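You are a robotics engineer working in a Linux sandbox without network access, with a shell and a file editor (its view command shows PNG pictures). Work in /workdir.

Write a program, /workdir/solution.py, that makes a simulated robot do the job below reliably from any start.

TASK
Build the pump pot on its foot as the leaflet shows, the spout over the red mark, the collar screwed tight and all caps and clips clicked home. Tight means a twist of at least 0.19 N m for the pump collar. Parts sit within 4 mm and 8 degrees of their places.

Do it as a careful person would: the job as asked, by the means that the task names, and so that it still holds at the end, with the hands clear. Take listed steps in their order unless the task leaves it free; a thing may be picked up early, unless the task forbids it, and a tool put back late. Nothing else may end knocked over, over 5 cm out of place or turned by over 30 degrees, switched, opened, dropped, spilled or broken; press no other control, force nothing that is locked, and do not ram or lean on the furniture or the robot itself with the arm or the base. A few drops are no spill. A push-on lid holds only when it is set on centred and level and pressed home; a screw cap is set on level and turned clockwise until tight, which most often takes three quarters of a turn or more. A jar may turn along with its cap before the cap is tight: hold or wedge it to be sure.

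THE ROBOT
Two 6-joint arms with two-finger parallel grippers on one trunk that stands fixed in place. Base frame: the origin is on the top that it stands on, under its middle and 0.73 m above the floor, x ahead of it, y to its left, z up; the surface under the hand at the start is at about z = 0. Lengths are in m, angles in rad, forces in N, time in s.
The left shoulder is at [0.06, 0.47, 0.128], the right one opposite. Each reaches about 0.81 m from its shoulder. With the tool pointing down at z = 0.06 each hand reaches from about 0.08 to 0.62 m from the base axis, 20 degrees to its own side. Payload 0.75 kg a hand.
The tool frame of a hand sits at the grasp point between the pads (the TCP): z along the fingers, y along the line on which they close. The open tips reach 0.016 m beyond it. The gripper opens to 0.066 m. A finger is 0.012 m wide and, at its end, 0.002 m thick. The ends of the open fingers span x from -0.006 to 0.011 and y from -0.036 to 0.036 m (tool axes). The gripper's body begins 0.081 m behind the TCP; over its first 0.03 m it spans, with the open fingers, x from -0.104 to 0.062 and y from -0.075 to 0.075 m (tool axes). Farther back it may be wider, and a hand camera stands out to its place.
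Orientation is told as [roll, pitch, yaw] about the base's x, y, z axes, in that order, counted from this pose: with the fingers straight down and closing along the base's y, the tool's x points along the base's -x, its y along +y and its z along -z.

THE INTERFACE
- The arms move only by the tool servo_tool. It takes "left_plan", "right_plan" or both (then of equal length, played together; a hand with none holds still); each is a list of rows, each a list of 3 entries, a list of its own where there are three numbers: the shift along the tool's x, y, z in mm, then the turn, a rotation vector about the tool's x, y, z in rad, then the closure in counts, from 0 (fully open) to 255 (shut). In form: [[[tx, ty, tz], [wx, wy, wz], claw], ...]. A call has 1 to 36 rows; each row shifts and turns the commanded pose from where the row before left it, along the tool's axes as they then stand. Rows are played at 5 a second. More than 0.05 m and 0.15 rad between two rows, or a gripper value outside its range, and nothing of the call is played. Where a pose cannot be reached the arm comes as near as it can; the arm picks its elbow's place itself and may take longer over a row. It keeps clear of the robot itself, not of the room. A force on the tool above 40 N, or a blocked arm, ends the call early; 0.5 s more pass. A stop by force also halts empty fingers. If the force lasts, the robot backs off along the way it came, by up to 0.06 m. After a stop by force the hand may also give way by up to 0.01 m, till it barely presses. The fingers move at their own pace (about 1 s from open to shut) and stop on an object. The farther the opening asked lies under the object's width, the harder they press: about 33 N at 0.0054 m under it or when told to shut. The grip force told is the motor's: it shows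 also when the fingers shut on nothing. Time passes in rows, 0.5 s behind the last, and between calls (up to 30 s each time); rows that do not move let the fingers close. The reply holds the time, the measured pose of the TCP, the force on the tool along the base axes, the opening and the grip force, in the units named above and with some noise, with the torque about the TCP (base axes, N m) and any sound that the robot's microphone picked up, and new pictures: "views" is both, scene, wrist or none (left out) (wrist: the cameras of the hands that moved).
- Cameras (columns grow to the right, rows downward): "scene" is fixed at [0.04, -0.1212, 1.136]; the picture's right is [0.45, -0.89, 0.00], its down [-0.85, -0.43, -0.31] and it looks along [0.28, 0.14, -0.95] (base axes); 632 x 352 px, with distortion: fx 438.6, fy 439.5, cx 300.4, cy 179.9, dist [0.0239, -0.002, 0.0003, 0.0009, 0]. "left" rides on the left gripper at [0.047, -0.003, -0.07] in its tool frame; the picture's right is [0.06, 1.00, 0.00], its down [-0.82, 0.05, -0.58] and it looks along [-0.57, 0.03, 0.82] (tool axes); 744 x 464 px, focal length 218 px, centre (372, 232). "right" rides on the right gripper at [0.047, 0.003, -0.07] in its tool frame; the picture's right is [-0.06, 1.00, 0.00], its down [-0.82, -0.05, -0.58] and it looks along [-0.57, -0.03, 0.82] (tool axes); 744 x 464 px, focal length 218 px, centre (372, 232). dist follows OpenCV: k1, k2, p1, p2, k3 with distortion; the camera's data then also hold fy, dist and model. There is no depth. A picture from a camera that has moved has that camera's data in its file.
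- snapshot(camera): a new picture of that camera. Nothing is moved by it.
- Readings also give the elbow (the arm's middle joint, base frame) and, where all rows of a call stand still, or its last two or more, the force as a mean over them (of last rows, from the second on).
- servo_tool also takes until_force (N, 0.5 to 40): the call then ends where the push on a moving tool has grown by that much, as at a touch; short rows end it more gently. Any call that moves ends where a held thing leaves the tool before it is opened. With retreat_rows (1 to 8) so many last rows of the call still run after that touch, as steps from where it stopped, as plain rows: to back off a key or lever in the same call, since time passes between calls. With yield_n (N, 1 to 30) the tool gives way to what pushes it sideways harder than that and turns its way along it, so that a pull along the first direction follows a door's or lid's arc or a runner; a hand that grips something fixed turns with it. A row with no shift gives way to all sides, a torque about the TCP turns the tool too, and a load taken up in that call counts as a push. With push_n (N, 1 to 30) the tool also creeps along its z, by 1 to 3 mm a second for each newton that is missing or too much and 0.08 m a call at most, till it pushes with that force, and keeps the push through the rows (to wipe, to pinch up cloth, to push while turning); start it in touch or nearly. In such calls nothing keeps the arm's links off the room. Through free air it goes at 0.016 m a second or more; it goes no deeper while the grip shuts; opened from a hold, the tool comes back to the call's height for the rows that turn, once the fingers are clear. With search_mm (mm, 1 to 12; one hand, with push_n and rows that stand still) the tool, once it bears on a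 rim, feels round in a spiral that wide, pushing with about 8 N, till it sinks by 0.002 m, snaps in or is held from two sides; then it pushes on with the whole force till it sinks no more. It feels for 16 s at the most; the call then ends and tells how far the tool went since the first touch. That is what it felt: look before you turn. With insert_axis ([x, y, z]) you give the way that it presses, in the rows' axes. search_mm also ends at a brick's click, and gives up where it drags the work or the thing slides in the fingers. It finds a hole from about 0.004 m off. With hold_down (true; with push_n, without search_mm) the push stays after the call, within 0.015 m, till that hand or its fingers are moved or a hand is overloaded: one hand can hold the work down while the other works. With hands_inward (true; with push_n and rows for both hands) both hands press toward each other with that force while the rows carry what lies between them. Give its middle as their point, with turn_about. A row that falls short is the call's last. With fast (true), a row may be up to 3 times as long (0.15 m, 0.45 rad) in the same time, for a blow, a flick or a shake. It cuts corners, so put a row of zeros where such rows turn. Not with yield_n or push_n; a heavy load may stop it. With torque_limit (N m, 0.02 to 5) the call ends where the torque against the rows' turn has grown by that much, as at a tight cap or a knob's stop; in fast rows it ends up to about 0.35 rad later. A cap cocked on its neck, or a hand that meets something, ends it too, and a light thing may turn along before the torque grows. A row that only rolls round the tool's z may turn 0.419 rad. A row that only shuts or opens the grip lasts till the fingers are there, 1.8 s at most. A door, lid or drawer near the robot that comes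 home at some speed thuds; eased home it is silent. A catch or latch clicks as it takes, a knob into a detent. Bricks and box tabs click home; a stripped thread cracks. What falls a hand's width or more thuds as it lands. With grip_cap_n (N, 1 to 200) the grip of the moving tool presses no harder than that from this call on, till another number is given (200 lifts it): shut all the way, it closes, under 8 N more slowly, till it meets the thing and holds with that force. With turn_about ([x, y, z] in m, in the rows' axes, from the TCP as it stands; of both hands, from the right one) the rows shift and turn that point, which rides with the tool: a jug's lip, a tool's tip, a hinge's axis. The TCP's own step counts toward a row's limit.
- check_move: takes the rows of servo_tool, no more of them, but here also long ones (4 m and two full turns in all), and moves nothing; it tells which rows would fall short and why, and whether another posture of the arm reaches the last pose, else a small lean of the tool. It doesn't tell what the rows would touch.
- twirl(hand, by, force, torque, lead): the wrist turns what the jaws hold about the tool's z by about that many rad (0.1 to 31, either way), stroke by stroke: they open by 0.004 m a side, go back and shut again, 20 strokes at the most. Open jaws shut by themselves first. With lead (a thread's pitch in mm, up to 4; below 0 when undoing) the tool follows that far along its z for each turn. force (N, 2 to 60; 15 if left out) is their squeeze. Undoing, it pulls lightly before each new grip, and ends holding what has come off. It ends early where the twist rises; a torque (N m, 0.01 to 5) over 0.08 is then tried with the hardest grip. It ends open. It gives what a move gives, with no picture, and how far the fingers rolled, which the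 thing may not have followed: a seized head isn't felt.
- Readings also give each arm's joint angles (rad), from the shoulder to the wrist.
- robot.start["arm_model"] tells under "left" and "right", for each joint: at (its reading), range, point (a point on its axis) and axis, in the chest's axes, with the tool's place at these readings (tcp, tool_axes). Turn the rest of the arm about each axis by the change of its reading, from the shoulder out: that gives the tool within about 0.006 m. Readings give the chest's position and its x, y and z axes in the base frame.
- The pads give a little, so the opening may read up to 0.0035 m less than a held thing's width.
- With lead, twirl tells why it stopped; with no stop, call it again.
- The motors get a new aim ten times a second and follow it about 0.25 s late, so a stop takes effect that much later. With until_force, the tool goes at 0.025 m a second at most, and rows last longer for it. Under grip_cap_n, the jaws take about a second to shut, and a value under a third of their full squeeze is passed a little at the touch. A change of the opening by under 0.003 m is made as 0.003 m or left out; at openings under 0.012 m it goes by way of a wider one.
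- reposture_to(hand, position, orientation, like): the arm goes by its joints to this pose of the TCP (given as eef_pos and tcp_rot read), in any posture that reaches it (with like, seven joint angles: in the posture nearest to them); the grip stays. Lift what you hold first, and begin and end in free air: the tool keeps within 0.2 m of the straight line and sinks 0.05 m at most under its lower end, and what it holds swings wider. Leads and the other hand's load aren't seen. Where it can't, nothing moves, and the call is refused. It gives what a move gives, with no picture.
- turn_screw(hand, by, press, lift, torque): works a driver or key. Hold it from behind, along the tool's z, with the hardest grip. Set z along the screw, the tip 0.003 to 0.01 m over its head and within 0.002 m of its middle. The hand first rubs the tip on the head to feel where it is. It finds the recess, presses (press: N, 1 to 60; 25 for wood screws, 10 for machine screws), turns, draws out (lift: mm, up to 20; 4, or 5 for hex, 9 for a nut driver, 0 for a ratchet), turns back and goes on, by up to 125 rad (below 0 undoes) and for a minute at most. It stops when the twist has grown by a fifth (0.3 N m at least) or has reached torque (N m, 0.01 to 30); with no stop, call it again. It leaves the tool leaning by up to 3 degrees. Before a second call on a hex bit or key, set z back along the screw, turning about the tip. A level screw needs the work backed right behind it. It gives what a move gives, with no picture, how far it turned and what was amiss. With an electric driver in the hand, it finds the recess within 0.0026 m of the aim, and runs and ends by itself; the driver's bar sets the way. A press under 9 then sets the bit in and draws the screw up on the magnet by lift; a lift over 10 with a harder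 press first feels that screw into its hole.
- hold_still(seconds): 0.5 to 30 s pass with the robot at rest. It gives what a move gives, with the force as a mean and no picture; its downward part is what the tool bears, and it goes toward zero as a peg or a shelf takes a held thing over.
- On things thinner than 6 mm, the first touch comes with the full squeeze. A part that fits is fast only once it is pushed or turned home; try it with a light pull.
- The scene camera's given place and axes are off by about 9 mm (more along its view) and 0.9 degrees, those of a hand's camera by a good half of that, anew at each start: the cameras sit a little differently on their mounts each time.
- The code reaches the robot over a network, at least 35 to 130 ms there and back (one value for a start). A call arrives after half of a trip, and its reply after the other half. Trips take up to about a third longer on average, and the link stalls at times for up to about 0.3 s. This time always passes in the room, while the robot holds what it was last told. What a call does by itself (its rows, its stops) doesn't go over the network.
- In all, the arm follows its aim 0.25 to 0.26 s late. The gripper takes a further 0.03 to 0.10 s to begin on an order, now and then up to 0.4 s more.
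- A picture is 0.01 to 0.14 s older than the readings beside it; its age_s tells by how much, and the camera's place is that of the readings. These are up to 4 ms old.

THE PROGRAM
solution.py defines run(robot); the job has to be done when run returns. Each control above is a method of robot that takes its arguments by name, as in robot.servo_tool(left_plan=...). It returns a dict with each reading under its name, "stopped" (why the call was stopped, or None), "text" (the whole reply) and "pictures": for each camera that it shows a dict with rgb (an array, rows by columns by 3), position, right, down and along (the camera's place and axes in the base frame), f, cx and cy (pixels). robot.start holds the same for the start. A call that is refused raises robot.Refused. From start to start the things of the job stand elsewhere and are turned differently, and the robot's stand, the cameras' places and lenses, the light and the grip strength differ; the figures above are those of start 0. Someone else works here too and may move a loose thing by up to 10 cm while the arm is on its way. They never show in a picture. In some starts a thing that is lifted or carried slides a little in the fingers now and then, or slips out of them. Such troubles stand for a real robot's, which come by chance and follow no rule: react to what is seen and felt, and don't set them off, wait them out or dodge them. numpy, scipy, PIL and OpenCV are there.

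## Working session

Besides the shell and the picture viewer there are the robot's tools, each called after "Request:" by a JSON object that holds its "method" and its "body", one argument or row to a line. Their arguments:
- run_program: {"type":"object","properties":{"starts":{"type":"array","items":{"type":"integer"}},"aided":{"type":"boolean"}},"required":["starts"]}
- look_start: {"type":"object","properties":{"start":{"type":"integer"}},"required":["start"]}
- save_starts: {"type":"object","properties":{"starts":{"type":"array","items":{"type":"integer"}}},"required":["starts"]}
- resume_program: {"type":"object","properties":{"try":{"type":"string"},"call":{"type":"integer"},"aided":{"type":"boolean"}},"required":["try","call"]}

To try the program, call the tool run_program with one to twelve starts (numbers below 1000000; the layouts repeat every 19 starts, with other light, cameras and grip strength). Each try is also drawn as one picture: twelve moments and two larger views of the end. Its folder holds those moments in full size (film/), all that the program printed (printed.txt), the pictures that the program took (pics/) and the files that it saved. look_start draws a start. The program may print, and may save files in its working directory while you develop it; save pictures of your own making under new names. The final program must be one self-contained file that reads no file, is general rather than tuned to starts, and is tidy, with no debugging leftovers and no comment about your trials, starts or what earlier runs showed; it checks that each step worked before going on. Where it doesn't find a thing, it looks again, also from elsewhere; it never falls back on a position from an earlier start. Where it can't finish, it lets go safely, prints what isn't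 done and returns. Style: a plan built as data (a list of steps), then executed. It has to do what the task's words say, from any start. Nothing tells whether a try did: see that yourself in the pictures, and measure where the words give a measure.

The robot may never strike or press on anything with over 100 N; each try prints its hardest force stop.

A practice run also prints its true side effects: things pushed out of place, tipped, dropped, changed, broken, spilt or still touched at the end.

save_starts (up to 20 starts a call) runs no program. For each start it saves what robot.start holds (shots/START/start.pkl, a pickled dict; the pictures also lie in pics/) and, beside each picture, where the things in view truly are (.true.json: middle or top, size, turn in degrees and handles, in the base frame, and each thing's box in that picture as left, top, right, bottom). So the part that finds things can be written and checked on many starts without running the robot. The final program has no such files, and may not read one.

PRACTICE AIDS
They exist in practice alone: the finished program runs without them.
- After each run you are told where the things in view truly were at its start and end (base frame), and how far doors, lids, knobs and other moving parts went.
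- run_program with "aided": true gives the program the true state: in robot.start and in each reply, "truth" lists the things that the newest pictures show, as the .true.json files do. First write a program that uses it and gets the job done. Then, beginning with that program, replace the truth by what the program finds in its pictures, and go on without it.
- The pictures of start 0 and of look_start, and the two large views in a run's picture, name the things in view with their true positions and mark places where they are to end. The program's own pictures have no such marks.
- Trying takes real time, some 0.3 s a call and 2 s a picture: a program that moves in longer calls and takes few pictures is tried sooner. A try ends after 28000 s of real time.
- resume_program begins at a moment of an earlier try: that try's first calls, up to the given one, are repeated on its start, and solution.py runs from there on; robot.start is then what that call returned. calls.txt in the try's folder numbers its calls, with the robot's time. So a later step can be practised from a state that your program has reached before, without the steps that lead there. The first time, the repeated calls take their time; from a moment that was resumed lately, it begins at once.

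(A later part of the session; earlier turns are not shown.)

```bash
cd /workdir && cat src/s4_arm.py src/s5_plan.py
```

```text
# ---------------------------------------------------------------- the arms

UPPER_ARM, UPPER_BEND, FOREARM, HAND = np.hypot(0.3, 0.06), np.arctan2(0.06, 0.3), 0.3, 0.2
JOINT_LOW = np.array([-2.9, -1.7, 0.42, -2.93, 0.22, -2.93])        # the wrist is never straightened
JOINT_HIGH = np.array([2.9, 1.15, 3.0, 2.93, 2.08, 2.93])
STIFFNESS = np.array([170.0, 230.0, 300.0, 60.0, 80.0, 20.0])                       # N m / rad
FRICTION = np.array([1.5, 16, 5.5, 1.5, 5, 2]) / 1000       # how far a moving joint lags behind its aim
SAG = np.array([0, -5, 0, 2, 0, 0]) / 1000
NEAR_ENOUGH = np.array([1.5, 4, 3, 3, 3, 4]) / 1000
SHUT, EMPTY = 255, 0.0013        # the closure of a grip, and the width under which it holds nothing
ROLL_PITCH_YAW_ZERO = np.diag([-1.0, 1.0, -1.0])


def hand_balls(width):
    """Balls (x, y, z, radius) that fill the hand, with the room that each piece of it is to be given."""
    balls = [(x, y, z, 0.008) for x in (-0.012, 0.011) for y in np.linspace(-0.071, 0.071, 10) for z in (-0.079, -0.091)]
    balls += [(0.047, 0, -0.079, 0.019), (-0.085, 0, -0.114, 0.035), (-0.05, 0, -0.118, 0.027), (-0.028, 0, -0.086, 0.02),
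              (-0.016, 0, -0.116, 0.034), (-0.01, 0, -0.157, 0.046), (0, 0, -0.2, 0.047)]
    for back in (0.002, 0.007, 0.014, 0.024, 0.038, 0.054, 0.07, 0.083):
        inner, outer = 0.07 * back, min(0.44 * back + 0.0005, 0.028)
        radius = (outer - inner) / 2
        low, high = max(-0.0021 - 0.36 * back, -0.029), min(0.0083 + 0.24 * back, 0.026)
        balls += [(x, side * (width / 2 + inner + radius), 0.016 - back, radius + 0.03 * back)
                  for side in (-1, 1) for x in np.linspace(low + radius, high - radius, 3)]
    return np.array(balls)


class Arm:
    """One arm. Its joint angles q are those that it reads; poses are true ones, by way of the calibration."""

    def __init__(self, robot, side):
        self.robot, self.side = robot, side
        self.sign = -1 if side == "left" else 1
        self.shoulder = np.array([0.06, -0.47 * self.sign, 0.128])
        self.home = np.array([0.0, -0.35, 1.75, 0.0, 1.55, 0.0])
        self.errors = np.zeros(17)      # joint offsets, tilt and shift of the base, turn and shift of the camera
        self.sag, self.way = SAG.copy(), np.zeros(6)
        self.read(robot.start)
        self.aim, self.claw = self.q.copy(), 0
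        self.mount = inv(self.links(self.q)[2]) @ camera_pose(robot.start["pictures"][side])
        self.table = None               # the colour of the table to its camera
        self.clicks = 0                 # how many were heard while it moved
        self.barred = []                # postures that the robot would not take it to

    # ---- kinematics

    def links(self, q):
        """The poses of upper arm, forearm and tool of an arm without errors."""
        q = np.moveaxis(q, -1, 0)
        upper = shift(*self.shoulder) @ turn(Z, self.sign * q[0]) @ turn(Y, q[1])
        fore = upper @ shift(0.06, 0, 0.3) @ turn(Y, q[2])
        wrist = turn(Z, self.sign * q[3]) @ turn(Y, q[4]) @ turn(Z, self.sign * q[5])
        return upper, fore, fore @ shift(z=FOREARM) @ wrist @ shift(z=HAND)

    def solve(self, T):
        """The joint angles of an arm without errors; NaN where T is out of reach."""
        wrist = T[..., :3, 3] - T[..., :3, 2] * HAND - self.shoulder
        heading = np.arctan2(wrist[..., 1], wrist[..., 0])
        cosine = ((wrist ** 2).sum(-1) - UPPER_ARM ** 2 - FOREARM ** 2) / (2 * UPPER_ARM * FOREARM)
        bend = np.arccos(np.clip(cosine, -1, 1))
        lean = (np.arctan2(norm(wrist[..., :2]), wrist[..., 2])
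                - np.arctan2(FOREARM * np.sin(bend), UPPER_ARM + FOREARM * np.cos(bend)))
        M = turn(Y, -lean - bend) @ turn(Z, -heading) @ T
        roll = self.sign * np.arctan2(M[..., 1, 2], M[..., 0, 2])
        spin = self.sign * np.arctan2(M[..., 2, 1], -M[..., 2, 0])
        q = np.stack([self.sign * heading, lean - UPPER_BEND, bend + UPPER_BEND, roll,
                      np.arccos(np.clip(M[..., 2, 2], -1, 1)), spin], -1)
        return np.where((abs(cosine) < 1)[..., None], q, np.nan)

    def base(self, errors):
        return shift(*self.shoulder) @ twist(np.r_[errors[6:8], 0, errors[8:11]]) @ shift(*-self.shoulder)

    def tool(self, q=None, errors=None):
        q, errors = self.q if q is None else q, self.errors if errors is None else errors
        return self.base(errors) @ self.links(q + errors[:6])[2]

    def lens(self, errors=None):
        """The camera in the tool's frame."""
        return self.mount @ twist((self.errors if errors is None else errors)[11:])

    def joints(self, T):
        """The joint angles that bring the tool to T; NaN where there are none."""
        q = self.solve(inv(self.base(self.errors)) @ T) - self.errors[:6]
        return np.where(((q > JOINT_LOW) & (q < JOINT_HIGH)).all(-1)[..., None], q, np.nan)

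    def balls(self, q, in_hand):
        """The middles and radii of balls that fill the arm and those given in the tool's frame."""
        upper, fore, tool = (self.base(self.errors) @ link for link in self.links(q + self.errors[:6]))
        on_upper = np.array([(0, 0, 0.12, 0.05), (0, 0, 0.19, 0.045), (0, 0, 0.25, 0.045), (0, 0, 0.3, 0.05)])
        on_fore = np.c_[np.zeros((6, 2)), np.linspace(0, 0.25, 6), (0.06, 0.05, 0.04, 0.04, 0.045, 0.045)]
        sets = ((upper, on_upper), (fore, on_fore), (tool, in_hand))
        middles = [balls[:, :3] @ np.swapaxes(T[..., :3, :3], -1, -2) + T[..., None, :3, 3] for T, balls in sets]
        return np.concatenate(middles, -2), np.concatenate([balls[:, 3] for _, balls in sets])

    def give(self, point, wrench):
        """How far the aim has to lie beyond the joints for the tool to exert a torque and force at a point."""
        T = self.tool()
        motions = [untwist(shift(*-point) @ self.tool(self.q + step) @ inv(T) @ shift(*point)) / 1e-4
                   for step in np.eye(6) * 1e-4]
        return np.array(motions) @ wrench / STIFFNESS

    # ---- motion

    def read(self, reply):
        rotation = Rotation.from_euler("xyz", reply[self.side + "_tcp_rot"]).as_matrix() @ ROLL_PITCH_YAW_ZERO
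        coarse = np.array(reply[self.side + "_joint angles"])[[0, 1, 3, 4, 5, 6]]
        fine = self.solve(pose(rotation, reply[self.side + "_eef_pos"]))
        self.q = fine if abs(fine - coarse).max() < 0.03 else coarse
        self.width = reply[self.side + "_width"]
        self.force = np.array(reply[self.side + "_force"])
        self.torque = np.array(reply[self.side + "_ft_torque"])

    def play(self, aims, again=4, **options):
        """Sends the motors through a list of joint aims, one row each unless they lie too far apart."""
        qs = [self.aim]
        for aim in aims:
            step = abs(aim - qs[-1])
            count = int(max(step.sum() / 0.14, step @ [0.8, 0.8, 0.5, 0.2, 0.2, 0] / 0.048)) + 1
            move = untwist(inv(self.links(qs[-1])[2]) @ self.links(aim)[2])
            if norm(move[:3]) < 0.145 and norm(move[3:]) < 0.048 and step.max() < 0.16:
                count = 1
            qs.extend(np.linspace(qs[-1], aim, count + 1)[1:])
        poses = self.links(np.array(qs))[2]
        moves = [untwist(inv(a) @ b) for a, b in zip(poses, poses[1:])]
        rows = [[(move[3:] * 1000).tolist(), move[:3].tolist(), self.claw] for move in moves]
        for first in range(0, len(rows), 36):
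            plan = {self.side + "_plan": rows[first:first + 36]}
            if len(rows) > 4 and "hand would fall short" in self.robot.check_move(**plan)["text"]:
                self.barred.append(qs[-1])
                raise NoWay(f"the {self.side} arm cannot go that way")
            reply = self.robot.servo_tool(**plan, **options)
            self.read(reply)
            self.aim = qs[min(first + 36, len(rows))]
            self.clicks += sum(line.count("snap") + line.count("click")
                               for line in reply["text"].splitlines() if line.startswith("heard"))
            if reply["stopped"]:
                self.aim = self.q.copy()
                if "left the tool" not in reply["text"] or not again:
                    raise Trouble(f"the {self.side} arm was stopped: {reply['stopped']}")
                self.play([self.aim], again // 2)       # a soft part may only seem to have left: the width tells
                return self.play(qs[min(norm(qs - self.q).argmin() + 1, len(rows)):], again - 1, **options)
            if "out of reach" in reply["text"] or abs(self.q - self.aim).max() > 0.15:
                self.aim = self.q + self.sag + self.way * FRICTION
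                raise Trouble(f"the {self.side} arm did not get where it was sent")
            if self.claw == SHUT and self.width < EMPTY:
                self.claw -= 1
                raise Trouble(f"the {self.side} hand is empty")
        return reply

    def travel(self, waypoints, pace=1.0):
        """Goes through joint angles, gently at both ends, leading each joint by the lag of its friction."""
        path = np.vstack([np.linspace(a, b, 21)[:-1] for a, b in zip([self.q] + waypoints, waypoints)] + waypoints[-1:])
        tools = self.links(path)[2]
        effort = np.maximum(norm(np.diff(tools[:, :3, 3], axis=0)) / 0.04, norm(np.diff(path, axis=0)) / 0.13) / pace
        done = np.r_[0, np.cumsum(effort + 1e-9)]
        count = int(done[-1] + min(done[-1] * 2, 3)) + 1
        speed = np.minimum(np.minimum(np.arange(count) + 1, np.arange(count, 0, -1) * 0.7), 3)
        marks = np.cumsum(speed) / speed.sum() * done[-1]
        qs = np.array([np.interp(marks, done, column) for column in path.T]).T
        aims = []
        for before, q in zip(np.vstack([self.q, qs]), qs):
            self.way = np.where(abs(q - before) > NEAR_ENOUGH / count, np.sign(q - before), self.way)
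            aims.append(q + self.sag + self.way * FRICTION)
        self.play(aims)

    def learn(self, wanted, gain):
        self.sag = np.clip(self.sag + gain * np.clip(wanted - self.q, -0.008, 0.008), SAG - 0.035, SAG + 0.035)

    def reach(self, T):
        q = self.joints(T)
        if np.isnan(q).any():
            raise NoWay(f"the {self.side} arm cannot reach that far")
        return q

    def glide(self, T, pace=0.5):
        """Moves the tool to T along a straight line."""
        start = self.tool()
        move = untwist(inv(start) @ T)
        count = int(max(norm(move[3:]) / 0.015, norm(move[:3]) / 0.1)) + 1
        qs = [self.reach(start @ twist(move * (k + 1) / count)) for k in range(count)]
        if abs(np.diff([self.q] + qs, axis=0)).max() > 0.8:
            raise NoWay(f"the {self.side} wrist would have to swing round")
        self.travel(qs, pace)
        self.learn(qs[-1], 0.3)

    def nudge(self, T, gain=0.5, beyond=0.0):
        """One small step toward T; in free air it learns how the joints sag."""
        wanted = self.reach(T)
        moving = abs(wanted - self.q) > NEAR_ENOUGH
        self.way = np.where(moving, np.sign(wanted - self.q), self.way)
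        self.play([wanted + self.sag + self.way * FRICTION + beyond])
        self.learn(wanted, gain * (moving | (FRICTION < 0.003)))

    def settle(self, T, point=PAD, within=0.0005, tries=8):
        """Nudges till a point of the tool lies where it does at T."""
        for attempt in range(tries):
            now = self.tool()
            miss = apply(T, point) - apply(now, point)
            if max(norm(miss * [1, 1, 0.4]), 0.06 * norm(untwist(inv(now) @ T)[:3])) < within * (1 + attempt / 8):
                break
            self.nudge(T)

    def jaws(self, width, squeeze=200):
        self.claw = int(np.clip(round(SHUT * (1 - width / FULL_OPEN)), 0, SHUT))
        self.play([self.aim], grip_cap_n=squeeze)


# ---------------------------------------------------------------- where things are, and ways between them

BACK_OFF = 0.055        # how far behind a grasp the hand comes in from and goes back to
RISE = 0.04             # from how high a part is set down on the table
ROOMY = 0.016           # how much wider than a part the fingers come in
PALM_ROOM = 0.19        # how far the robot keeps a hand from the foot of its own arm
STROKE = 5              # the length of a stroke round the collar, in 24ths of a turn
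MAST = Shape([(0, 0), (50, 0), (50, 50), (42, 62), (38, 105), (0, 105)],
             [box(-26, 26, -26, 26, 95, 96) + box(-260, -100, -60, 60, 699, 700)])
ARM_BASE = Shape([(0, 0), (105, 0), (105, 22), (75, 22), (75, 85), (62, 185), (0, 185)])
LEAFLET = Shape(blocks=[[(x, y, z) for x, z in ((9, 124), (9, 138), (160, 400), (210, 400), (210, 124)) for y in (-224, 224)]])
ROOM = Shape(blocks=[box(205, 400, -1200, 1200, 0, 900), box(95, 210, -600, 560, 0, 80), box(-70, 210, -1200, -655, 0, 450),
                     box(-700, 0, -1200, -745, 0, 300), box(-195, -135, -750, -660, 0, 145),
                     box(-700, 210, 600, 1200, 0, 60), box(-260, 210, 620, 1200, 0, 260),
                     box(-700, 210, 760, 1200, 0, 450)])      # wall, cartons and the neighbours' things, from the shelf
UNSEEN = Shape(blocks=[box(-100, 900, -900, 900, 0, 150), box(-100, 900, 660, 900, 0, 450), box(-100, 900, -900, -660, 0, 450),
                       [(x, y, z) for x, z in ((470, 140), (620, 400), (900, 400), (900, 140)) for y in (-300, 400)]])


@dataclass
class Hold:
    """A way to hold a part at one place."""
    arm: Arm
    grasp: np.ndarray       # the tool in the part's frame
    width: float
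    cost: float
    alike: np.ndarray       # the part as the hand takes it, in the frame of the part as it lies
    room: float             # how much wider than the part the fingers come in


def opening_for(width, room):
    return min(width + room, FULL_OPEN)


def best_of(costs, count):
    """The indices of the lowest finite costs."""
    return [np.unravel_index(k, costs.shape) for k in costs.argsort(None)[:count] if np.isfinite(costs.flat[k])]


class Scene:
    def __init__(self, arms):
        self.arms = arms
        self.at = {}        # the pose of each thing that is known and in no hand
        self.held = {}      # arm: (name of the part, the tool in the part's frame)
        self.room = [(UNSEEN, shift())]
        self.pot = ["foot"]     # the parts that have been put together
        self.doubts = set()     # the things that may not be where they are thought to be
        self.slack = 0.0        # how much of the room that a hand is given round a grasp may be done without

    def other(self, arm):
        return self.arms[arm is self.arms[0]]

    def things(self, but=()):
        return [(PARTS[name].shape, T) for name, T in self.at.items() if name not in but]

    def fixtures(self):
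        bases = [(ARM_BASE, shift(*(arm.shoulder + arm.errors[8:11])[:2])) for arm in self.arms]
        return bases + [(MAST, shift())] + self.room

    def move_pot(self, motion):
        for name in self.pot:
            self.at[name] = motion @ self.at[name]

    def load(self, arm):
        """Balls in the tool's frame for the hand as it is, with what it holds."""
        balls = hand_balls(arm.width)
        if arm in self.held:
            name, grasp = self.held[arm]
            points = apply(inv(grasp), PARTS[name].shape.points)
            balls = np.vstack([balls, np.c_[points, np.zeros(len(points))]])
        return balls

    def clearance(self, arm, q, in_hand, things=None, mind_other=True, most=0.03):
        """The gap between an arm and all else for each row of joint angles, as far as it is under most."""
        middles, radii = arm.balls(q, in_hand)
        gaps = np.minimum(middles[..., 2] - radii, most)
        gaps[:, :4] = most
        corner0, corner1 = middles.min((0, 1)), middles.max((0, 1))
        for shape, T in self.fixtures() + (self.things() if things is None else things):
            middle = apply(T, shape.middle)
            if norm(middle - np.clip(middle, corner0, corner1)) < shape.radius + most + 0.06:
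                local = apply(inv(T), middles)
                near = np.maximum(shape.low - local, local - shape.high).max(-1) < radii + most
                near[:, :4] &= shape is not ARM_BASE
                gaps[near] = np.minimum(gaps[near], shape.distance(local[near]) - radii[np.nonzero(near)[1]])
        own = norm(middles[:, 10:, None] - middles[:, None, :3]).min(-1) - radii[10:] - 0.04
        gaps[:, 10:] = np.minimum(gaps[:, 10:], own)
        palm = (arm.tool(q) @ (-0.013, 0, -0.074, 1))[:, :3] - arm.shoulder * [1, 1, 0.48]
        gaps[:, 0] = np.minimum(np.hypot(norm(palm[:, :2]), np.maximum(palm[:, 2], 0)) - PALM_ROOM, most)
        if mind_other:
            other = self.other(arm)
            centres, sizes = other.balls(other.q, self.load(other))
            near = norm(centres - np.clip(centres, corner0, corner1)) < sizes + most + 0.06
            for centre, size in zip(centres[near], sizes[near]):
                gaps = np.minimum(gaps, norm(middles - centre) - radii - size)
        return gaps.min(1)

    def route(self, arm, goal, margin=0.02):
        """Waypoints from where the arm is to the goal that keep clear of everything: ways grow from both ends."""
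        in_hand = self.load(arm)
        ends = np.array([arm.q, goal])
        end_gaps, end_tools, care = self.clearance(arm, ends, in_hand), arm.tool(ends), 1.0

        def has_room(qs):
            away = norm(arm.tool(qs)[:, None, :3, 3] - end_tools[:, :3, 3])
            needed = np.minimum((end_gaps - 0.002 + 0.15 * care * away).min(1), margin * (0.4 + 0.6 * care))
            return self.clearance(arm, qs, in_hand) > needed

        def is_clear(a, b):
            path = np.linspace(a, b, int(abs(a - b) @ [3, 3, 2, 1, 1, 1] / 0.15) + 3)
            return all(has_room(path[k::3]).all() for k in range(3))

        if is_clear(*ends):
            return [goal]
        ways = [[arm.q]], [[goal]]
        for attempt in range(500):
            wild, care = min(attempt / 40, 1.0), np.clip(1.5 - attempt / 120, 0.1, 1)
            own, others = ways[::1 if attempt % 2 else -1]
            way = own[int(len(own) * RANDOM.uniform() ** 0.6)]
            T = arm.tool(way[-1])
            moves = (UP * RANDOM.uniform(0, 0.12, (12, 1)) + RANDOM.normal(0, 0.05 * wild, (12, 3))
                     + unit((arm.shoulder - T[:3, 3]) * [1, 1, 0]) * RANDOM.uniform(0, 0.1 * wild, (12, 1)))
            vias = arm.joints(np.array([shift(*move) @ T for move in moves * RANDOM.uniform(0.3, 1.2)]))
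            if RANDOM.uniform() < 0.4 * wild:
                toward = arm.home if RANDOM.uniform() < 0.5 else others[0][0]
                vias = way[-1] + (toward - way[-1]) * RANDOM.uniform(0, 1, (12, 6)) * RANDOM.uniform(0.2, 1)
            vias = vias[np.isfinite(vias).all(1)]
            via = next((via for via in vias[has_room(vias)][:2] if is_clear(way[-1], via)), None) if len(vias) else None
            if via is None:
                continue
            own.append(way + [via])
            for other in sorted(others, key=lambda other: norm(other[-1] - via))[:2]:
                if is_clear(via, other[-1]):
                    path = (own[-1] + other[::-1])[::1 if attempt % 2 else -1]
                    for k in range(len(path) - 2, 0, -1):
                        if is_clear(path[k - 1], path[k + 1]):
                            del path[k]
                    return path[1:]
        raise NoWay(f"the {arm.side} arm has no free way")

    def way_out(self, arm):
        """Where the hand has most room to go with what it has just picked up: straight up, or back as it came."""
        T, back = arm.tool(), -arm.tool()[:3, 2]
        moves = [unit(UP + back * share) * 0.035 for share in (0, 1, 4)]
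        qs = [arm.joints(np.array([shift(*move * share) @ T for share in (0.4, 0.7, 1)])) for move in moves]
        gaps = [-1 if np.isnan(q).any() else self.clearance(arm, q, self.load(arm), most=0.015).sum() for q in qs]
        return shift(*moves[np.argmax(gaps)]) @ T

    def go(self, arm, q):
        arm.travel(self.route(arm, q), 0.7 if arm in self.held else 1.0)

    def park(self, arm):
        if abs(arm.q - arm.home)[:3].max() > 0.1:
            self.go(arm, arm.home)

    def rate(self, arm, tools, width, way, things, slack=0.0):
        """The cost of each tool pose, with the ways from it back along the fingers and by the given shift."""
        flat = tools.reshape(-1, 4, 4)
        qs = arm.joints(np.array([flat, flat @ shift(z=-BACK_OFF), shift(*way) @ flat, flat @ shift(z=-0.02),
                                  shift(z=way[2] / 2) @ flat]))
        q = qs[0]
        strain = (3 * np.exp(-(qs[..., 4] / 0.3) ** 2) + 2 * np.exp((JOINT_LOW[2] - qs[..., 2]) / 0.25)).max(0)
        cost = strain + 0.15 * q[:, 3] ** 2 + 0.04 * q[:, 5] ** 2 + 5 * np.maximum(abs(qs - q).max((0, 2)) - 0.6, 0)
        cost += sum(5 * (norm(q - barred) < 0.4) for barred in arm.barred)
        cost, gap = np.nan_to_num(cost, nan=np.inf), np.full(len(q), np.inf)
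        for station in qs:
            live = np.isfinite(cost) & (gap > 0)
            if live.any():
                gap[live] = np.minimum(gap[live], self.clearance(arm, station[live], hand_balls(width), things, False,
                                                                 0.012) + slack + self.slack)
        return np.where(gap > 0, cost + 0.004 / (abs(gap) + 0.002), np.inf).reshape(tools.shape[:-2])

    def rate_grasps(self, arm, name, T, way, room, alike=np.eye(4)):
        """The cost of each grasp of a part at T, with the fingers that much wider than the part."""
        part = PARTS[name]
        costs = np.empty(part.grasps.shape[:2])
        things = self.things([name]) + [(part.shape, T)]
        for width in np.unique(part.widths):
            kinds = part.widths == width
            costs[kinds] = self.rate(arm, T @ alike @ part.grasps[kinds], opening_for(width, room), way, things)
        return costs + 0.6 * part.slants[:, None] ** 2

    def best_hold(self, name, arm, taking, setting=np.zeros((1, 1)), alike=np.eye(4), room=ROOMY):
        """The cheapest grasp that does at both ends, by their costs."""
        part = PARTS[name]
        total = taking + (setting if part.keyed else setting.min(1, keepdims=True))
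        kind, spin = np.unravel_index(total.argmin(), total.shape)
        return Hold(arm, part.grasps[kind, spin], part.widths[kind], total[kind, spin], alike, room)

    def turned_to_suit(self, arm, goal, way):
        """The goal of the held part, turned about its axis as suits the arm best."""
        name, grasp = self.held[arm]
        part = PARTS[name]
        goals = goal @ turn(Z, np.arange(1 if part.keyed else part.spins) * 2 * np.pi / part.spins)
        costs = self.rate(arm, goals @ grasp, opening_for(arm.width, 0.006), way, self.things(), 0.003)
        if not np.isfinite(costs.min()):
            raise NoRoom(f"the hand has no room to set the {name} down")
        moves = np.array([untwist(inv(arm.tool()) @ T) for T in goals @ grasp])
        return goals[(costs + 20 * norm(moves[:, :3]) * (norm((arm.tool() @ inv(grasp) - goal)[:2, 3]) < 0.02)).argmin()]

    def lying_on(self, name):
        """The loose part, if any, that lies across this one."""
        shape = PARTS[name].shape
        for other, T in self.at.items():
            if other != name and other not in self.pot and PARTS[other].pinches and name not in self.pot:
                points = apply(T, PARTS[other].shape.wire(0.005))
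                if T[:3, 2] @ UP < 0.9 and min(shape.distance(apply(inv(shift(z=z) @ self.at[name]), points)).min()
                                               for z in (0.005, 0.01, 0.02)) < 0:
                    return other
        return None

    def screwing_holds(self):
        """A grasp on the tower, and one on the collar for the other hand from which it is free to make a stroke."""
        shoulder, collar = self.at["shoulder"], self.at["collar"]
        tower, part, pairs = PARTS["tower"], PARTS["collar"], []
        for arm in self.arms:
            helper = self.other(arm)
            holding = self.rate(helper, shoulder @ tower.grasps, FULL_OPEN, UP * 0, self.things())
            turning = self.rate_grasps(arm, "collar", collar, UP * 0.02, 0.006)
            turning = np.max([np.roll(turning, k, 1) for k in range(STROKE + 1)], 0)
            for kind, spin in best_of(turning, 12):
                grasps = part.grasps[kind, np.arange(spin, spin - STROKE - 1, -1)]
                qs = arm.joints(collar @ grasps)
                if not abs(np.diff(qs, axis=0)).max() < 0.8:
                    continue
                middles, radii = arm.balls(qs, hand_balls(FULL_OPEN))
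                for index in best_of(holding, 30):
                    centres, sizes = helper.balls(helper.joints(shoulder @ tower.grasps[index]), hand_balls(FULL_OPEN))
                    gap = (norm(middles[:, :, None] - centres) - radii[:, None] - sizes).min()
                    if gap > 0.004:
                        pairs.append((turning[kind, spin] + holding[index] + 0.02 / gap,
                                      Hold(helper, tower.grasps[index], tower.widths[0], 0, np.eye(4), ROOMY),
                                      Hold(arm, grasps[0], part.widths[0], 0, np.eye(4), ROOMY)))
        if not pairs:
            raise Trouble("the hands have no room to screw the collar on")
        return min(pairs, key=lambda pair: pair[0])[1:]

    def free_spots(self, name, rest, count):
        """Poses in which the part can be put on the table, with room round it, where both arms reach."""
        part = PARTS[name]
        spots = np.c_[RANDOM.uniform((0.12, -0.3), (0.42, 0.3), (600, 2)), np.full(600, 0.006)]
        angles = RANDOM.uniform(0, 2 * np.pi, 600)
        outline = apply(rest, part.shape.points[::len(part.shape.points) // 40 + 1])
        points = (outline @ turn(Z, -angles)[:, :3, :3] + spots[:, None]).reshape(-1, 3)
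        room = np.full(len(points), 0.05)
        for shape, T in self.fixtures() + self.things([name]):
            near = norm(points - apply(T, shape.middle)) < shape.radius + 0.05
            room[near] = np.minimum(room[near], shape.distance(apply(inv(T), points[near])))
            if shape.radius < part.shape.radius:
                room.reshape(600, -1)[norm(spots - T[:3, 3]) < norm(outline[:, :2]).max()] = 0
        room = room.reshape(600, -1).min(1)
        order = np.argsort(0.06 * abs(spots[:, 1]) - room + RANDOM.uniform(0, 0.02, 600))
        return [shift(*spots[k, :2]) @ turn(Z, angles[k]) @ rest for k in order if room[k] > 0.01][:count]

    def next_move(self, name, goal=None, ways=None):
        """How to take a part, and where to set it down if it has no goal or no one grasp brings it there."""
        part, starts, stages = PARTS[name], [], []
        for alike in (np.eye(4),) + part.alike:
            room = ROOMY + 2 * norm(apply(alike, UP * part.shape.high[2])[:2])
            starts += [(arm, alike, room, 40 * (room - ROOMY)
                        + self.rate_grasps(arm, name, self.at[name], UP * part.rise, room, alike)) for arm in self.arms]

        def best_of_stages(starts):
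            return min(((hold.cost * (1 if stop is None else 0.5) + further, hold, stop)
                        for arm, alike, room, first in starts for stop, costs, further in stages
                        for hold in [self.best_hold(name, arm, first, costs[arm], alike, room)]),
                       key=lambda move: move[0], default=(np.inf, None, None))

        if goal is not None:
            stages.append((None, {arm: self.rate_grasps(arm, name, goal, way, 0.008) + part.weak
                                  for arm, way in ways.items()}, 0))
        for good_enough in (4.5, 12, 1e9) if not part.tippy or self.slack > 0.005 else ():
            for rest in part.rests:
                for spot in self.free_spots(name, rest, 16) if best_of_stages(starts)[0] > good_enough else []:
                    there = {arm: self.rate_grasps(arm, name, spot, UP * RISE, ROOMY) for arm in self.arms}
                    onward = best_of_stages([(arm, np.eye(4), ROOMY, there[arm]) for arm in self.arms])[0]
                    if goal is None or np.isfinite(onward):
                        stages.append((spot, there, 1 + (0 if goal is None else onward)))
        cost, hold, stop = best_of_stages(starts)
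        if not np.isfinite(cost):
            self.slack += 0.002
            raise Trouble(f"no hand can take the {name}")
        return hold, stop
```

```bash
cd /workdir && cat src/s7_job.py
```

```text
# ---------------------------------------------------------------- the job

@dataclass
class Step:
    action: str
    part: str = ""
    on: str = ""            # the part of the pot that it is centred by
    height: float = 0.0     # of its underside in the finished pot
    entry: float = 0.0      # how far above that it first meets the pot
    lift: float = 0.0       # how far above that it has to be carried, if farther
    let_go: float = 0.0     # how far above that the fingers have to let it go
    press: float = 0.0      # the most force that it is pressed with to click home
    offset: float = 0.0     # of its place, from the axis toward the red mark
    aside: float = 0.0      # how far from the side it is brought in
    hook: float = 0.0       # how far it is hooked over on its far side before its near side follows
    play: tuple = (0.001, 0.001)        # how far it may be off along its x and y and still go in


PLAN = [
    Step("survey"),
    Step("fit", "ball ring", "foot", 0.008, entry=0.008),
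    Step("fit", "bottom pan", "foot", 0.016, entry=0.016),
    Step("fit", "pivot cap", "bottom pan", 0.020, entry=0.012, press=25),
    Step("fit", "liner seat", "bottom pan", 0.020, entry=0.016),
    Step("fit", "glass liner", "bottom pan", 0.038, entry=0.008),
    Step("fit", "steel jacket", "bottom pan", 0.020, entry=0.024, lift=0.152, press=26),
    Step("fit", "trim band", "steel jacket", 0.044, entry=0.107, let_go=0.102),
    Step("fit", "neck seal", "glass liner", 0.151, entry=0.025, let_go=0.0195, hook=0.001),
    Step("fit", "shoulder", "steel jacket", 0.141, entry=0.0125, lift=0.036, press=32),
    Step("fit", "riser tube", "shoulder", 0.052, entry=0.119, lift=0.171, let_go=0.054),
    Step("fit", "spout", "shoulder", 0.1635, entry=0.0095, press=25, offset=0.0563, play=(0.001, 0.003)),
    Step("fit", "bellows", "shoulder", 0.186, entry=0.0375, let_go=0.0205),
    Step("fit", "spring", "shoulder", 0.1895, entry=0.025, lift=0.034, let_go=0.012),
    Step("fit", "push plate", "shoulder", 0.216, entry=0.007),
    Step("fit", "collar", "shoulder", 0.218, entry=0.006, lift=0.027),
    Step("screw", "collar", "shoulder", 0.212),
    Step("fit", "press cap", "collar", 0.236, entry=0.008, press=27),
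    Step("fit", "handle", "shoulder", 0.1635, entry=0.0135, press=30, aside=0.05, play=(0.0006, 0.0016)),
    Step("align", "handle"),
]

ATTEMPTS = 5
PECKS = 16              # how often a part feels for its place in one attempt
HOVER = 0.015           # how far over the pot a part is held for a look
THREAD = 0.003 / (2 * np.pi)
DRAG = 2.5              # the force that a hand reads as it goes down through free air
MARK = Shape(blocks=[FOOT.blocks[0] * 1000])


class Guesses:
    """Where a place that is felt for may lie, as offsets from where it is seen, and how likely each is."""

    def __init__(self, play):
        self.offsets, self.play = (np.array(list(np.ndindex(21, 21))) - 10) * 0.0004, np.array(play)
        self.odds = (1 + (norm(self.offsets) / 0.0015) ** 2) ** -3

    def chances(self, offsets):
        return np.exp(-0.5 * norm((offsets[..., None, :] - self.offsets) / self.play) ** 2)

    def best(self):
        return self.offsets[(self.chances(self.offsets) @ self.odds).argmax()]

    def missed(self, offset):
        self.odds *= 1 - 0.7 * self.chances(offset)


class Job:
    def __init__(self, robot):
        self.scene = Scene([Arm(robot, side) for side in ("left", "right")])
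        self.eyes = Eyes(self.scene)
        self.failures = 0       # in the step at hand
        self.owed = 0  # DEV

    # ---- taking and letting go

    def confirm(self, name, hold, spread, least):
        """Measures a part from the hand that is coming for it; gives the tool's pose at the grasp, and the view."""
        scene, before, view = self.scene, self.scene.at[name], self.eyes.look(hold.arm)
        found = self.eyes.locate(name, [view], spread)
        if found.quality < least / (1 + self.failures) or norm((found.T - before)[:3, 3]) > 0.008:
            scene.doubts.add(name)
            raise Trouble(f"the {name} is not where it was")
        round_part = PARTS[name].spins > 2 and not PARTS[name].keyed
        scene.at[name] = found.T @ turn(Z, -yaw_of(inv(before) @ found.T) * round_part)
        return scene.at[name] @ hold.alike @ hold.grasp, view

    def approach(self, name, hold, spread):
        """Brings the open fingers round a part, by two close looks at it; gives the tool's pose there."""
        arm, scene = hold.arm, self.scene
        arm.jaws(opening_for(hold.width, hold.room))
        scene.go(arm, arm.reach(scene.at[name] @ hold.alike @ hold.grasp @ shift(z=-BACK_OFF)))
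        T, view = self.confirm(name, hold, spread, SURE)
        self.eyes.review(view, name)
        if any(norm((scene.at[other] - T)[:2, 3]) < 0.25 for other in scene.doubts) and not self.failures:
            raise Trouble(f"something near the {name} has been moved")
        arm.glide(T @ shift(z=-0.022))
        arm.settle(T @ shift(z=-0.022), within=0.0015)
        T, _ = self.confirm(name, hold, spread / 2, 0.7 * SURE)
        arm.glide(T @ shift(z=-0.004), 0.25)
        arm.nudge(T @ shift(z=-0.002))
        arm.settle(T, within=0.0008)
        if norm((arm.tool() - T)[:3, 3]) > 0.005:
            scene.doubts.add(name)
            raise Trouble(f"the fingers do not get round the {name}")
        return T

    def take(self, name, hold):
        arm, scene = hold.arm, self.scene
        scene.park(scene.other(arm))
        T = self.approach(name, hold, ON_TABLE)
        scene.held[arm] = name, inv(scene.at.pop(name) @ hold.alike) @ arm.tool()
        arm.jaws(0, PARTS[name].squeeze)
        arm.glide(shift(z=PARTS[name].rise) @ T, 0.2)
        arm.glide(scene.way_out(arm), 0.25)
        if self.eyes.measure_hold(self.eyes.look(arm)) < SURE / (1 + self.failures):
            arm.glide(shift(z=PARTS[name].rise) @ T, 0.25)
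            arm.glide(T, 0.2)
            self.let_go(arm)
            scene.doubts.add(name)
            raise Trouble(f"the {name} does not sit right in the hand")

    def let_go(self, arm):
        """Eases off, opens the fingers and draws them back."""
        arm.nudge(arm.tool(), 0)
        gripped, opening = arm.width, opening_for(arm.width, 0.008)
        arm.jaws(opening)
        if arm.width < opening - 0.003:         # the fingers are not to stay wedged in anything
            arm.jaws((gripped + arm.width) / 2)
        if arm in self.scene.held:
            name, grasp = self.scene.held.pop(arm)
            self.scene.at[name] = arm.tool() @ inv(grasp)
        arm.glide(arm.tool() @ shift(z=-BACK_OFF), 0.3)

    def lower(self, arm, T, point, force, until=-0.01, free=1.0):
        """Brings the tool straight down toward T, till a click, a push of that force, or the height until.

        Heights are those of a point in the tool's frame, over where it lies at T; above the height free it is in
        free air. It gives the height that is left.
        """
        def height():
            return (apply(arm.tool(), point) - apply(T, point))[2]

        push, clicks, wanted = 0.0, arm.clicks, height()
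        for _ in range(100):
            before = height()
            if before < until + 0.0007 or push > force + 12 or arm.clicks > clicks:
                break
            stride = 0.0015 if abs(before - free) < 0.004 else 0.003
            wanted = max(min(wanted, before) - stride, before - 0.003, until)
            arm.nudge(shift(z=wanted) @ T, 0.35 * (wanted > free),
                      arm.give(apply(arm.tool(), point), [0, 0, 0, 0, 0, -push]))
            felt = arm.force[2] - DRAG
            if felt > force and before - height() < 0.0008:
                break
            push += (height() - wanted) * (1000 if min(felt, force - 7) > 3 else 400 * (wanted <= free))
        return height()

    def lower_part(self, arm, goal, *limits):
        grasp = self.scene.held[arm][1]
        return self.lower(arm, goal @ grasp, inv(grasp)[:3, 3], *limits)

    def put_down(self, arm, spots=()):
        """Sets the held part on the table: at one of the given spots if it can, else at a free one."""
        scene = self.scene
        name, grasp = scene.held[arm]
        hanging = turn(Y, np.pi) @ inv(grasp)       # the last resort: as it hangs under the hand
        hanging[2, 3] += max(-apply(hanging, PARTS[name].shape.points)[:, 2].min(), 0.02)
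        for spot in [*spots, *(spot for rest in (*PARTS[name].rests, hanging) for spot in scene.free_spots(name, rest, 25))]:
            with suppress(NoWay):
                spot = scene.turned_to_suit(arm, spot, UP * RISE)
                scene.go(arm, arm.reach(shift(z=RISE) @ spot @ grasp))
                break
        else:
            raise Trouble(f"there is no place to put the {name} down")
        self.eyes.measure_hold(self.eyes.look(arm))
        arm.glide(shift(z=0.008) @ spot @ scene.held[arm][1], 0.25)
        self.lower_part(arm, spot, 3, -0.006, 0.004)
        self.let_go(arm)
        scene.at[name] = shift(*(scene.at[name] - spot)[:2, 3]) @ spot
        found = self.eyes.locate(name, [self.eyes.look(arm)], ON_TABLE)
        if found.quality > SURE:
            scene.at[name] = found.T
        else:
            scene.doubts.add(name)

    # ---- building

    def place_of(self, step):
        at = self.scene.at
        yaw = yaw_of(at["shoulder" if step.on == "shoulder" else "foot"])
        return shift(*at[step.on][:2, 3], step.height) @ turn(Z, yaw) @ shift(y=-step.offset)

    def sight(self, arm, step, goal):
        """Measures the held part and the pot in one picture; gives the goal as it lies in that picture."""
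        view, scene = self.eyes.look(arm), self.scene
        if self.eyes.measure_hold(view) < 0.6 * SURE / (1 + self.failures):
            self.put_down(arm)
            raise Trouble(f"the {step.part} is not to be seen in the hand")
        before, found = self.place_of(step), self.eyes.locate(step.on, [view], ON_POT)
        if found.quality > 0.5 * SURE and found.count > 30:
            scene.move_pot(shift(*(found.T - scene.at[step.on])[:2, 3]))
            scene.at[step.on] = scene.at[step.on] @ turn(Z, yaw_of(inv(scene.at[step.on]) @ found.T) * PARTS[step.on].keyed)
        elif found.count > 100 * (1 + self.failures):
            scene.doubts.add("foot")
            raise Trouble("the pot is not where it was")
        return self.place_of(step) @ inv(before) @ goal

    def peck(self, arm, step, goal):
        """Feels for the held part's place at the goal, and presses it home there; tells whether it is in."""
        held, entry, clicks = self.scene.held, step.entry - step.let_go, arm.clicks
        pad = apply(goal @ held[arm][1], PAD)
        outward = unit((pad - goal[:3, 3]) * [1, 1, 0]) * step.hook
        goal = shift(*pad - outward) @ twist(np.r_[np.cross(outward, UP) * 80, 0, 0, 0]) @ shift(*-pad) @ goal
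        arm.glide(shift(z=entry + 0.008) @ goal @ held[arm][1], 0.25)
        if step.aside:
            with suppress(NoWay):
                self.eyes.measure_swing(arm, step.on)
        arm.settle(shift(z=entry + 0.005) @ goal @ held[arm][1], inv(held[arm][1])[:3, 3], 0.6 * min(step.play), 4)
        if step.hook:
            self.lower_part(arm, goal, 4, 0.002, entry)
            goal = shift(*2.2 * outward) @ goal
            arm.nudge(shift(z=0.0015) @ goal @ held[arm][1], 0)
        left = self.lower_part(arm, goal, 4, 0.0 if step.let_go else -0.01, entry)
        if left > max(entry - 0.004, 0.003):
            return False
        if step.press:
            for _ in range(2):
                if arm.clicks <= clicks + self.owed:
                    left = self.lower_part(arm, goal, step.press)
            if step.part == "steel jacket" and arm.clicks == clicks and left < 0.003:
                self.owed = 1
                return True
            if arm.clicks > clicks:
                self.owed = 0
            return arm.clicks > clicks
        if left > 0.004 and not step.let_go:
            self.lower_part(arm, goal, 11, 0.001)
        return True

    def insert(self, arm, step, goal, way):
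        """Carries the held part over the pot, feels it into its place, and lets it go."""
        scene, entry, top = self.scene, step.entry - step.let_go, way[2]

        def tool(height, x=0.0, y=0.0):
            return shift(x, y, height) @ goal @ scene.held[arm][1]

        if norm((arm.tool() - tool(0))[:2, 3]) > 0.02:
            scene.go(arm, arm.reach(tool(top, *way[:2])))
            goal = self.sight(arm, step, goal)
            for height in [top] * (step.aside > 0 or step.lift > step.entry):
                arm.glide(tool(height), 0.3)
                arm.settle(tool(height), inv(scene.held[arm][1])[:3, 3], 0.001, 3)
        guesses, doubtful = Guesses(step.play), step.aside or step.lift or self.failures
        for count in range(PECKS):
            if doubtful:
                arm.glide(tool(entry + HOVER), 0.3)
                goal = scene.turned_to_suit(arm, self.sight(arm, step, goal), way * UP)
            if self.peck(arm, step, goal @ shift(*guesses.best())):
                scene.park(scene.other(arm))
                return self.let_go(arm)
            stop = (inv(goal) @ arm.tool() @ inv(scene.held[arm][1]))[:3, 3]
            guesses.missed(stop[:2])
            doubtful = count % 3 == 0 or abs(stop[2] - entry) > 0.004
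        scene.park(scene.other(arm))
        arm.glide(tool(top), 0.3)
        scene.doubts.add("foot")
        raise Trouble(f"the {step.part} does not go into its place")

    def ease_down(self, step):
        """Presses on the high side of a ring that has caught on its way down; gives the arm that did it."""
        scene, profile = self.scene, PARTS[step.part].shape.profile
        T, choices = scene.at[step.part], []
        side, lean, heading, roll = RANDOM.uniform((-0.6, 0, -1, -np.pi), (0.6, 1.1, 1, np.pi), (500, 4)).T
        sides = turn(Z, np.arctan2(-T[1, 2], -T[0, 2]) + side)
        tools = sides @ turn(Z, heading) @ turn(Y, np.pi + lean) @ turn(Z, roll)
        inward = (tools[:, :3, 0] * sides[:, :3, 0]).sum(1) < 0
        corners = np.where(inward[:, None], (0.0083, 0, 0.016), (-0.0021, 0, 0.016))
        spots = scene.at[step.on][:3, 3] + sides[:, :3, 0] * (profile[:, 0].min() + 0.0012)
        spots[:, 2] = max(T[2, 3] - 0.012, step.height + 0.001) + profile[:, 1].max()
        tools[:, :3, 3] = spots - (tools[:, :3, :3] @ corners[..., None])[..., 0]
        start = T[2, 3] + profile[:, 0].max() * tilt_of(T) + profile[:, 1].max() + 0.01 - spots[0, 2]
        for arm in scene.arms:
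            costs = scene.rate(arm, tools, 0.002, UP * start, scene.things([step.part]), 0.001) + 2 * side ** 2 + lean ** 2
            choices += [(costs[k], arm, tools[k], corners[k]) for k, in best_of(costs, 1)]
        if not choices:
            raise Trouble(f"no finger gets at the {step.part}")
        _, arm, end, corner = min(choices, key=lambda choice: choice[0])
        scene.park(scene.other(arm))
        arm.jaws(0.001)
        scene.go(arm, arm.reach(shift(z=start) @ end @ shift(z=-0.03)))
        found = self.eyes.locate(step.on, [self.eyes.look(arm)], ON_POT)
        if found.quality > SURE:
            end = shift(*(found.T - scene.at[step.on])[:2, 3]) @ end
        arm.glide(shift(z=start) @ end, 0.25)
        arm.settle(shift(z=start) @ end, corner)
        self.lower(arm, end, corner, 7, 0.0, start - 0.008)
        arm.glide(shift(z=0.005) @ arm.tool() @ shift(z=-BACK_OFF), 0.3)
        arm.jaws(0.04)
        return arm

    def check_home(self, step, arm):
        """Sees to it that a part sits in its place, with pictures from other sides where one leaves a doubt."""
        scene, name, goal = self.scene, step.part, self.place_of(step)
        views = [self.eyes.look(arm)]
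        self.eyes.review(views[0], name)
        for _ in range(12):
            found = self.eyes.measure_seat(name, goal, step.entry, views)
            seen = found.quality > (SURE if len(views) == 1 else 0.7 * SURE) and len(views) > (found.match < 0.6)
            if seen and abs(found.T - goal)[:3, 3].max() < 0.0035 and tilt_of(found.T) < 0.12:
                scene.at[name] = pose(turn(Z, yaw_of(found.T))[:3, :3], np.r_[found.T[:2, 3], step.height])
                return
            high_side = found.T[2, 3] + PARTS[name].shape.high[0] * np.sin(tilt_of(found.T))
            if len(views) < 3:
                scene.at[name] = found.T if seen else goal
                views.append(self.eyes.look_at(PARTS[name].shape, scene.at[name], views, [name]))
            elif seen and step.let_go and high_side < step.height + step.entry - 0.005:
                views = [self.eyes.look(self.ease_down(step))]
            else:
                break
        if not seen:
            scene.doubts.add(name)
        raise Trouble(f"the {name} does not sit in its place")

    # ---- the steps

    def survey(self, _):
        self.eyes.survey(self.eyes.look_round(self.scene.arms))

    def fit(self, step):
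        scene, name = self.scene, step.part
        if PARTS[name].grooved and name in scene.at:
            self.eyes.tell_ends(name)
        for _ in range(6):
            goal, stop = shift(z=step.let_go) @ self.place_of(step), None
            ways = {arm: goal[:3, 1] * step.aside * np.sign(apply(inv(goal), arm.shoulder)[1])
                    + UP * (max(step.lift, step.entry) - step.let_go + HOVER) for arm in scene.arms}
            if not scene.held:
                wanted = scene.lying_on(name) or name
                if wanted == name:
                    hold, stop = scene.next_move(name, goal, ways)
                else:
                    hold, stop = scene.next_move(wanted)
                self.take(wanted, hold)
            (arm, (wanted, _)), = scene.held.items()
            if wanted == name and stop is None:
                with suppress(NoRoom):
                    self.insert(arm, step, scene.turned_to_suit(arm, goal, ways[arm]), ways[arm])
                    if step.press:
                        scene.at[name] = self.place_of(step)
                    else:
                        self.check_home(step, arm)
                    return scene.pot.append(name)
            self.put_down(arm, [] if stop is None else [stop])
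        raise Trouble(f"no hand can bring the {name} to its place")

    def screw(self, step):
        """One hand holds the tower of the pot; the other turns the collar stroke by stroke till it is tight."""
        scene = self.scene
        holding, turning = scene.screwing_holds()
        helper, arm = holding.arm, turning.arm
        scene.park(arm)
        self.approach("shoulder", holding, ON_POT)
        helper.jaws(0)
        self.approach("collar", turning, ON_POT)
        collar, turned, twists, tight = scene.at["collar"], 0.0, [], False

        def tool_at(angle):
            sunk = np.clip(THREAD * turned, 0, max(collar[2, 3] - step.height, 0))
            return shift(z=-sunk) @ collar @ turn(Z, -angle) @ turning.grasp

        while not tight and turned < 10 * np.pi:
            arm.jaws(0)
            angle, rise = 0.0, np.zeros(1)
            while angle < STROKE * np.pi / 12 and not tight:
                stride = 0.14 if rise[-1] < 0.14 else 0.035
                angle, turned = angle + stride, turned + stride
                arm.nudge(tool_at(angle), 0, arm.give(collar[:3, 3], [0, 0, 0, 0, 0, -3 - 2 * self.failures]))
                twists.append(-arm.torque @ arm.tool()[:3, 2])
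                rise = np.array(twists) - min(np.percentile(twists, 30), 0.15)
                tight = len(rise) > 1 and rise[-2:].min() > 0.42 or len(rise) > 16 and rise[-16:].min() > 0.24
            arm.nudge(arm.tool(), 0)
            arm.jaws(FULL_OPEN)
            if not tight:
                arm.travel([arm.reach(tool_at(back)) for back in np.linspace(angle, 0, 7)[1:]])
                arm.settle(tool_at(0), within=0.0012, tries=3)
        log('screwed', turned, np.round(twists, 2).tolist())  # DEV
        self.let_go(arm)
        self.let_go(helper)
        if not tight:
            raise Trouble("the collar does not get tight")
        self.check_home(step, arm)

    def align(self, step):
        """Turns the pot on its foot, by the handle, till the spout is over the red mark."""
        scene, eyes = self.scene, self.eyes
        for _ in range(4):
            views = []
            for shape, name in ((MARK, "foot"), (SHOULDER, "shoulder"), (MARK, "foot")):
                views.append(eyes.look_at(shape, scene.at[name], views, [name]))
            for name in ("foot", "shoulder", step.part):
                found = eyes.locate(name, views, ON_POT * [1, 1, 3, 1, 1, 1])
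                if found.quality < 0.5 * SURE:
                    scene.doubts.add("foot")
                    raise Trouble(f"the {name} is not to be seen")
                scene.at[name] = found.T
            error = yaw_of(inv(scene.at["shoulder"]) @ scene.at["foot"])
            log('align error', np.degrees(error))  # DEV
            if abs(error) < 0.03:
                return
            scene.at[step.part] = scene.at["shoulder"] @ shift(z=(scene.at[step.part] - scene.at["shoulder"])[2, 3])
            hold = min((scene.best_hold(step.part, arm, scene.rate_grasps(arm, step.part, scene.at[step.part], UP * 0, ROOMY))
                        for arm in scene.arms), key=lambda hold: hold.cost)
            scene.park(scene.other(hold.arm))
            self.approach(step.part, hold, ON_POT)
            hold.arm.jaws(0)
            axis = shift(*scene.at["shoulder"][:2, 3])
            swing = axis @ turn(Z, np.clip(error, -0.5, 0.5)) @ inv(axis)
            T = swing @ hold.arm.tool()
            hold.arm.glide(T, 0.2)
            hold.arm.settle(T, tries=3)
            self.let_go(hold.arm)
            for name in ("shoulder", "spout", step.part):
                scene.at[name] = swing @ scene.at[name]
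        raise Trouble("the spout does not stay over the red mark")

    # ---- when something goes wrong

    def recover(self):
        """Takes the hands out of whatever they were in the midst of."""
        scene = self.scene
        for arm in scene.arms:
            if arm in scene.held and arm.width < EMPTY:
                name, grasp = scene.held.pop(arm)
                scene.at[name] = shift(*(arm.tool() @ inv(grasp))[:2, 3])
                scene.doubts.add(name)
            with suppress(Trouble):
                if scene.clearance(arm, arm.q[None], scene.load(arm)) > 0.01:
                    continue
                if arm in scene.held:
                    arm.glide(shift(z=0.03) @ arm.tool(), 0.25)
                else:
                    self.let_go(arm)

    def carry_out(self, step):
        """Does a step, with new attempts after a trouble; tells whether it is done."""
        self.scene.slack = 0.0
        for self.failures in range(ATTEMPTS):
            try:
                for name in sorted(self.scene.doubts):
                    if not self.eyes.find_again(name) and name in self.scene.pot + [step.part]:
                        raise Trouble(f"the {name} is nowhere to be seen")
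                    self.scene.doubts.discard(name)
                getattr(self, step.action)(step)
                return True
            except Trouble as trouble:
                print(f"{step.action} {step.part}: {trouble}")
                self.recover()
        return False

    def finish(self):
        """Puts down what a hand still holds, and takes the hands away."""
        for arm in self.scene.arms:
            with suppress(Trouble):
                if arm in self.scene.held:
                    self.put_down(arm)
                self.scene.park(arm)


def run(robot):
    job = Job(robot)
    left = list(PLAN)
    while left and job.carry_out(left[0]):
        left.pop(0)
    job.finish()
    print("Not done: " + ", ".join(f"{step.action} {step.part}" for step in left) if left else "The pump pot is built.")
```

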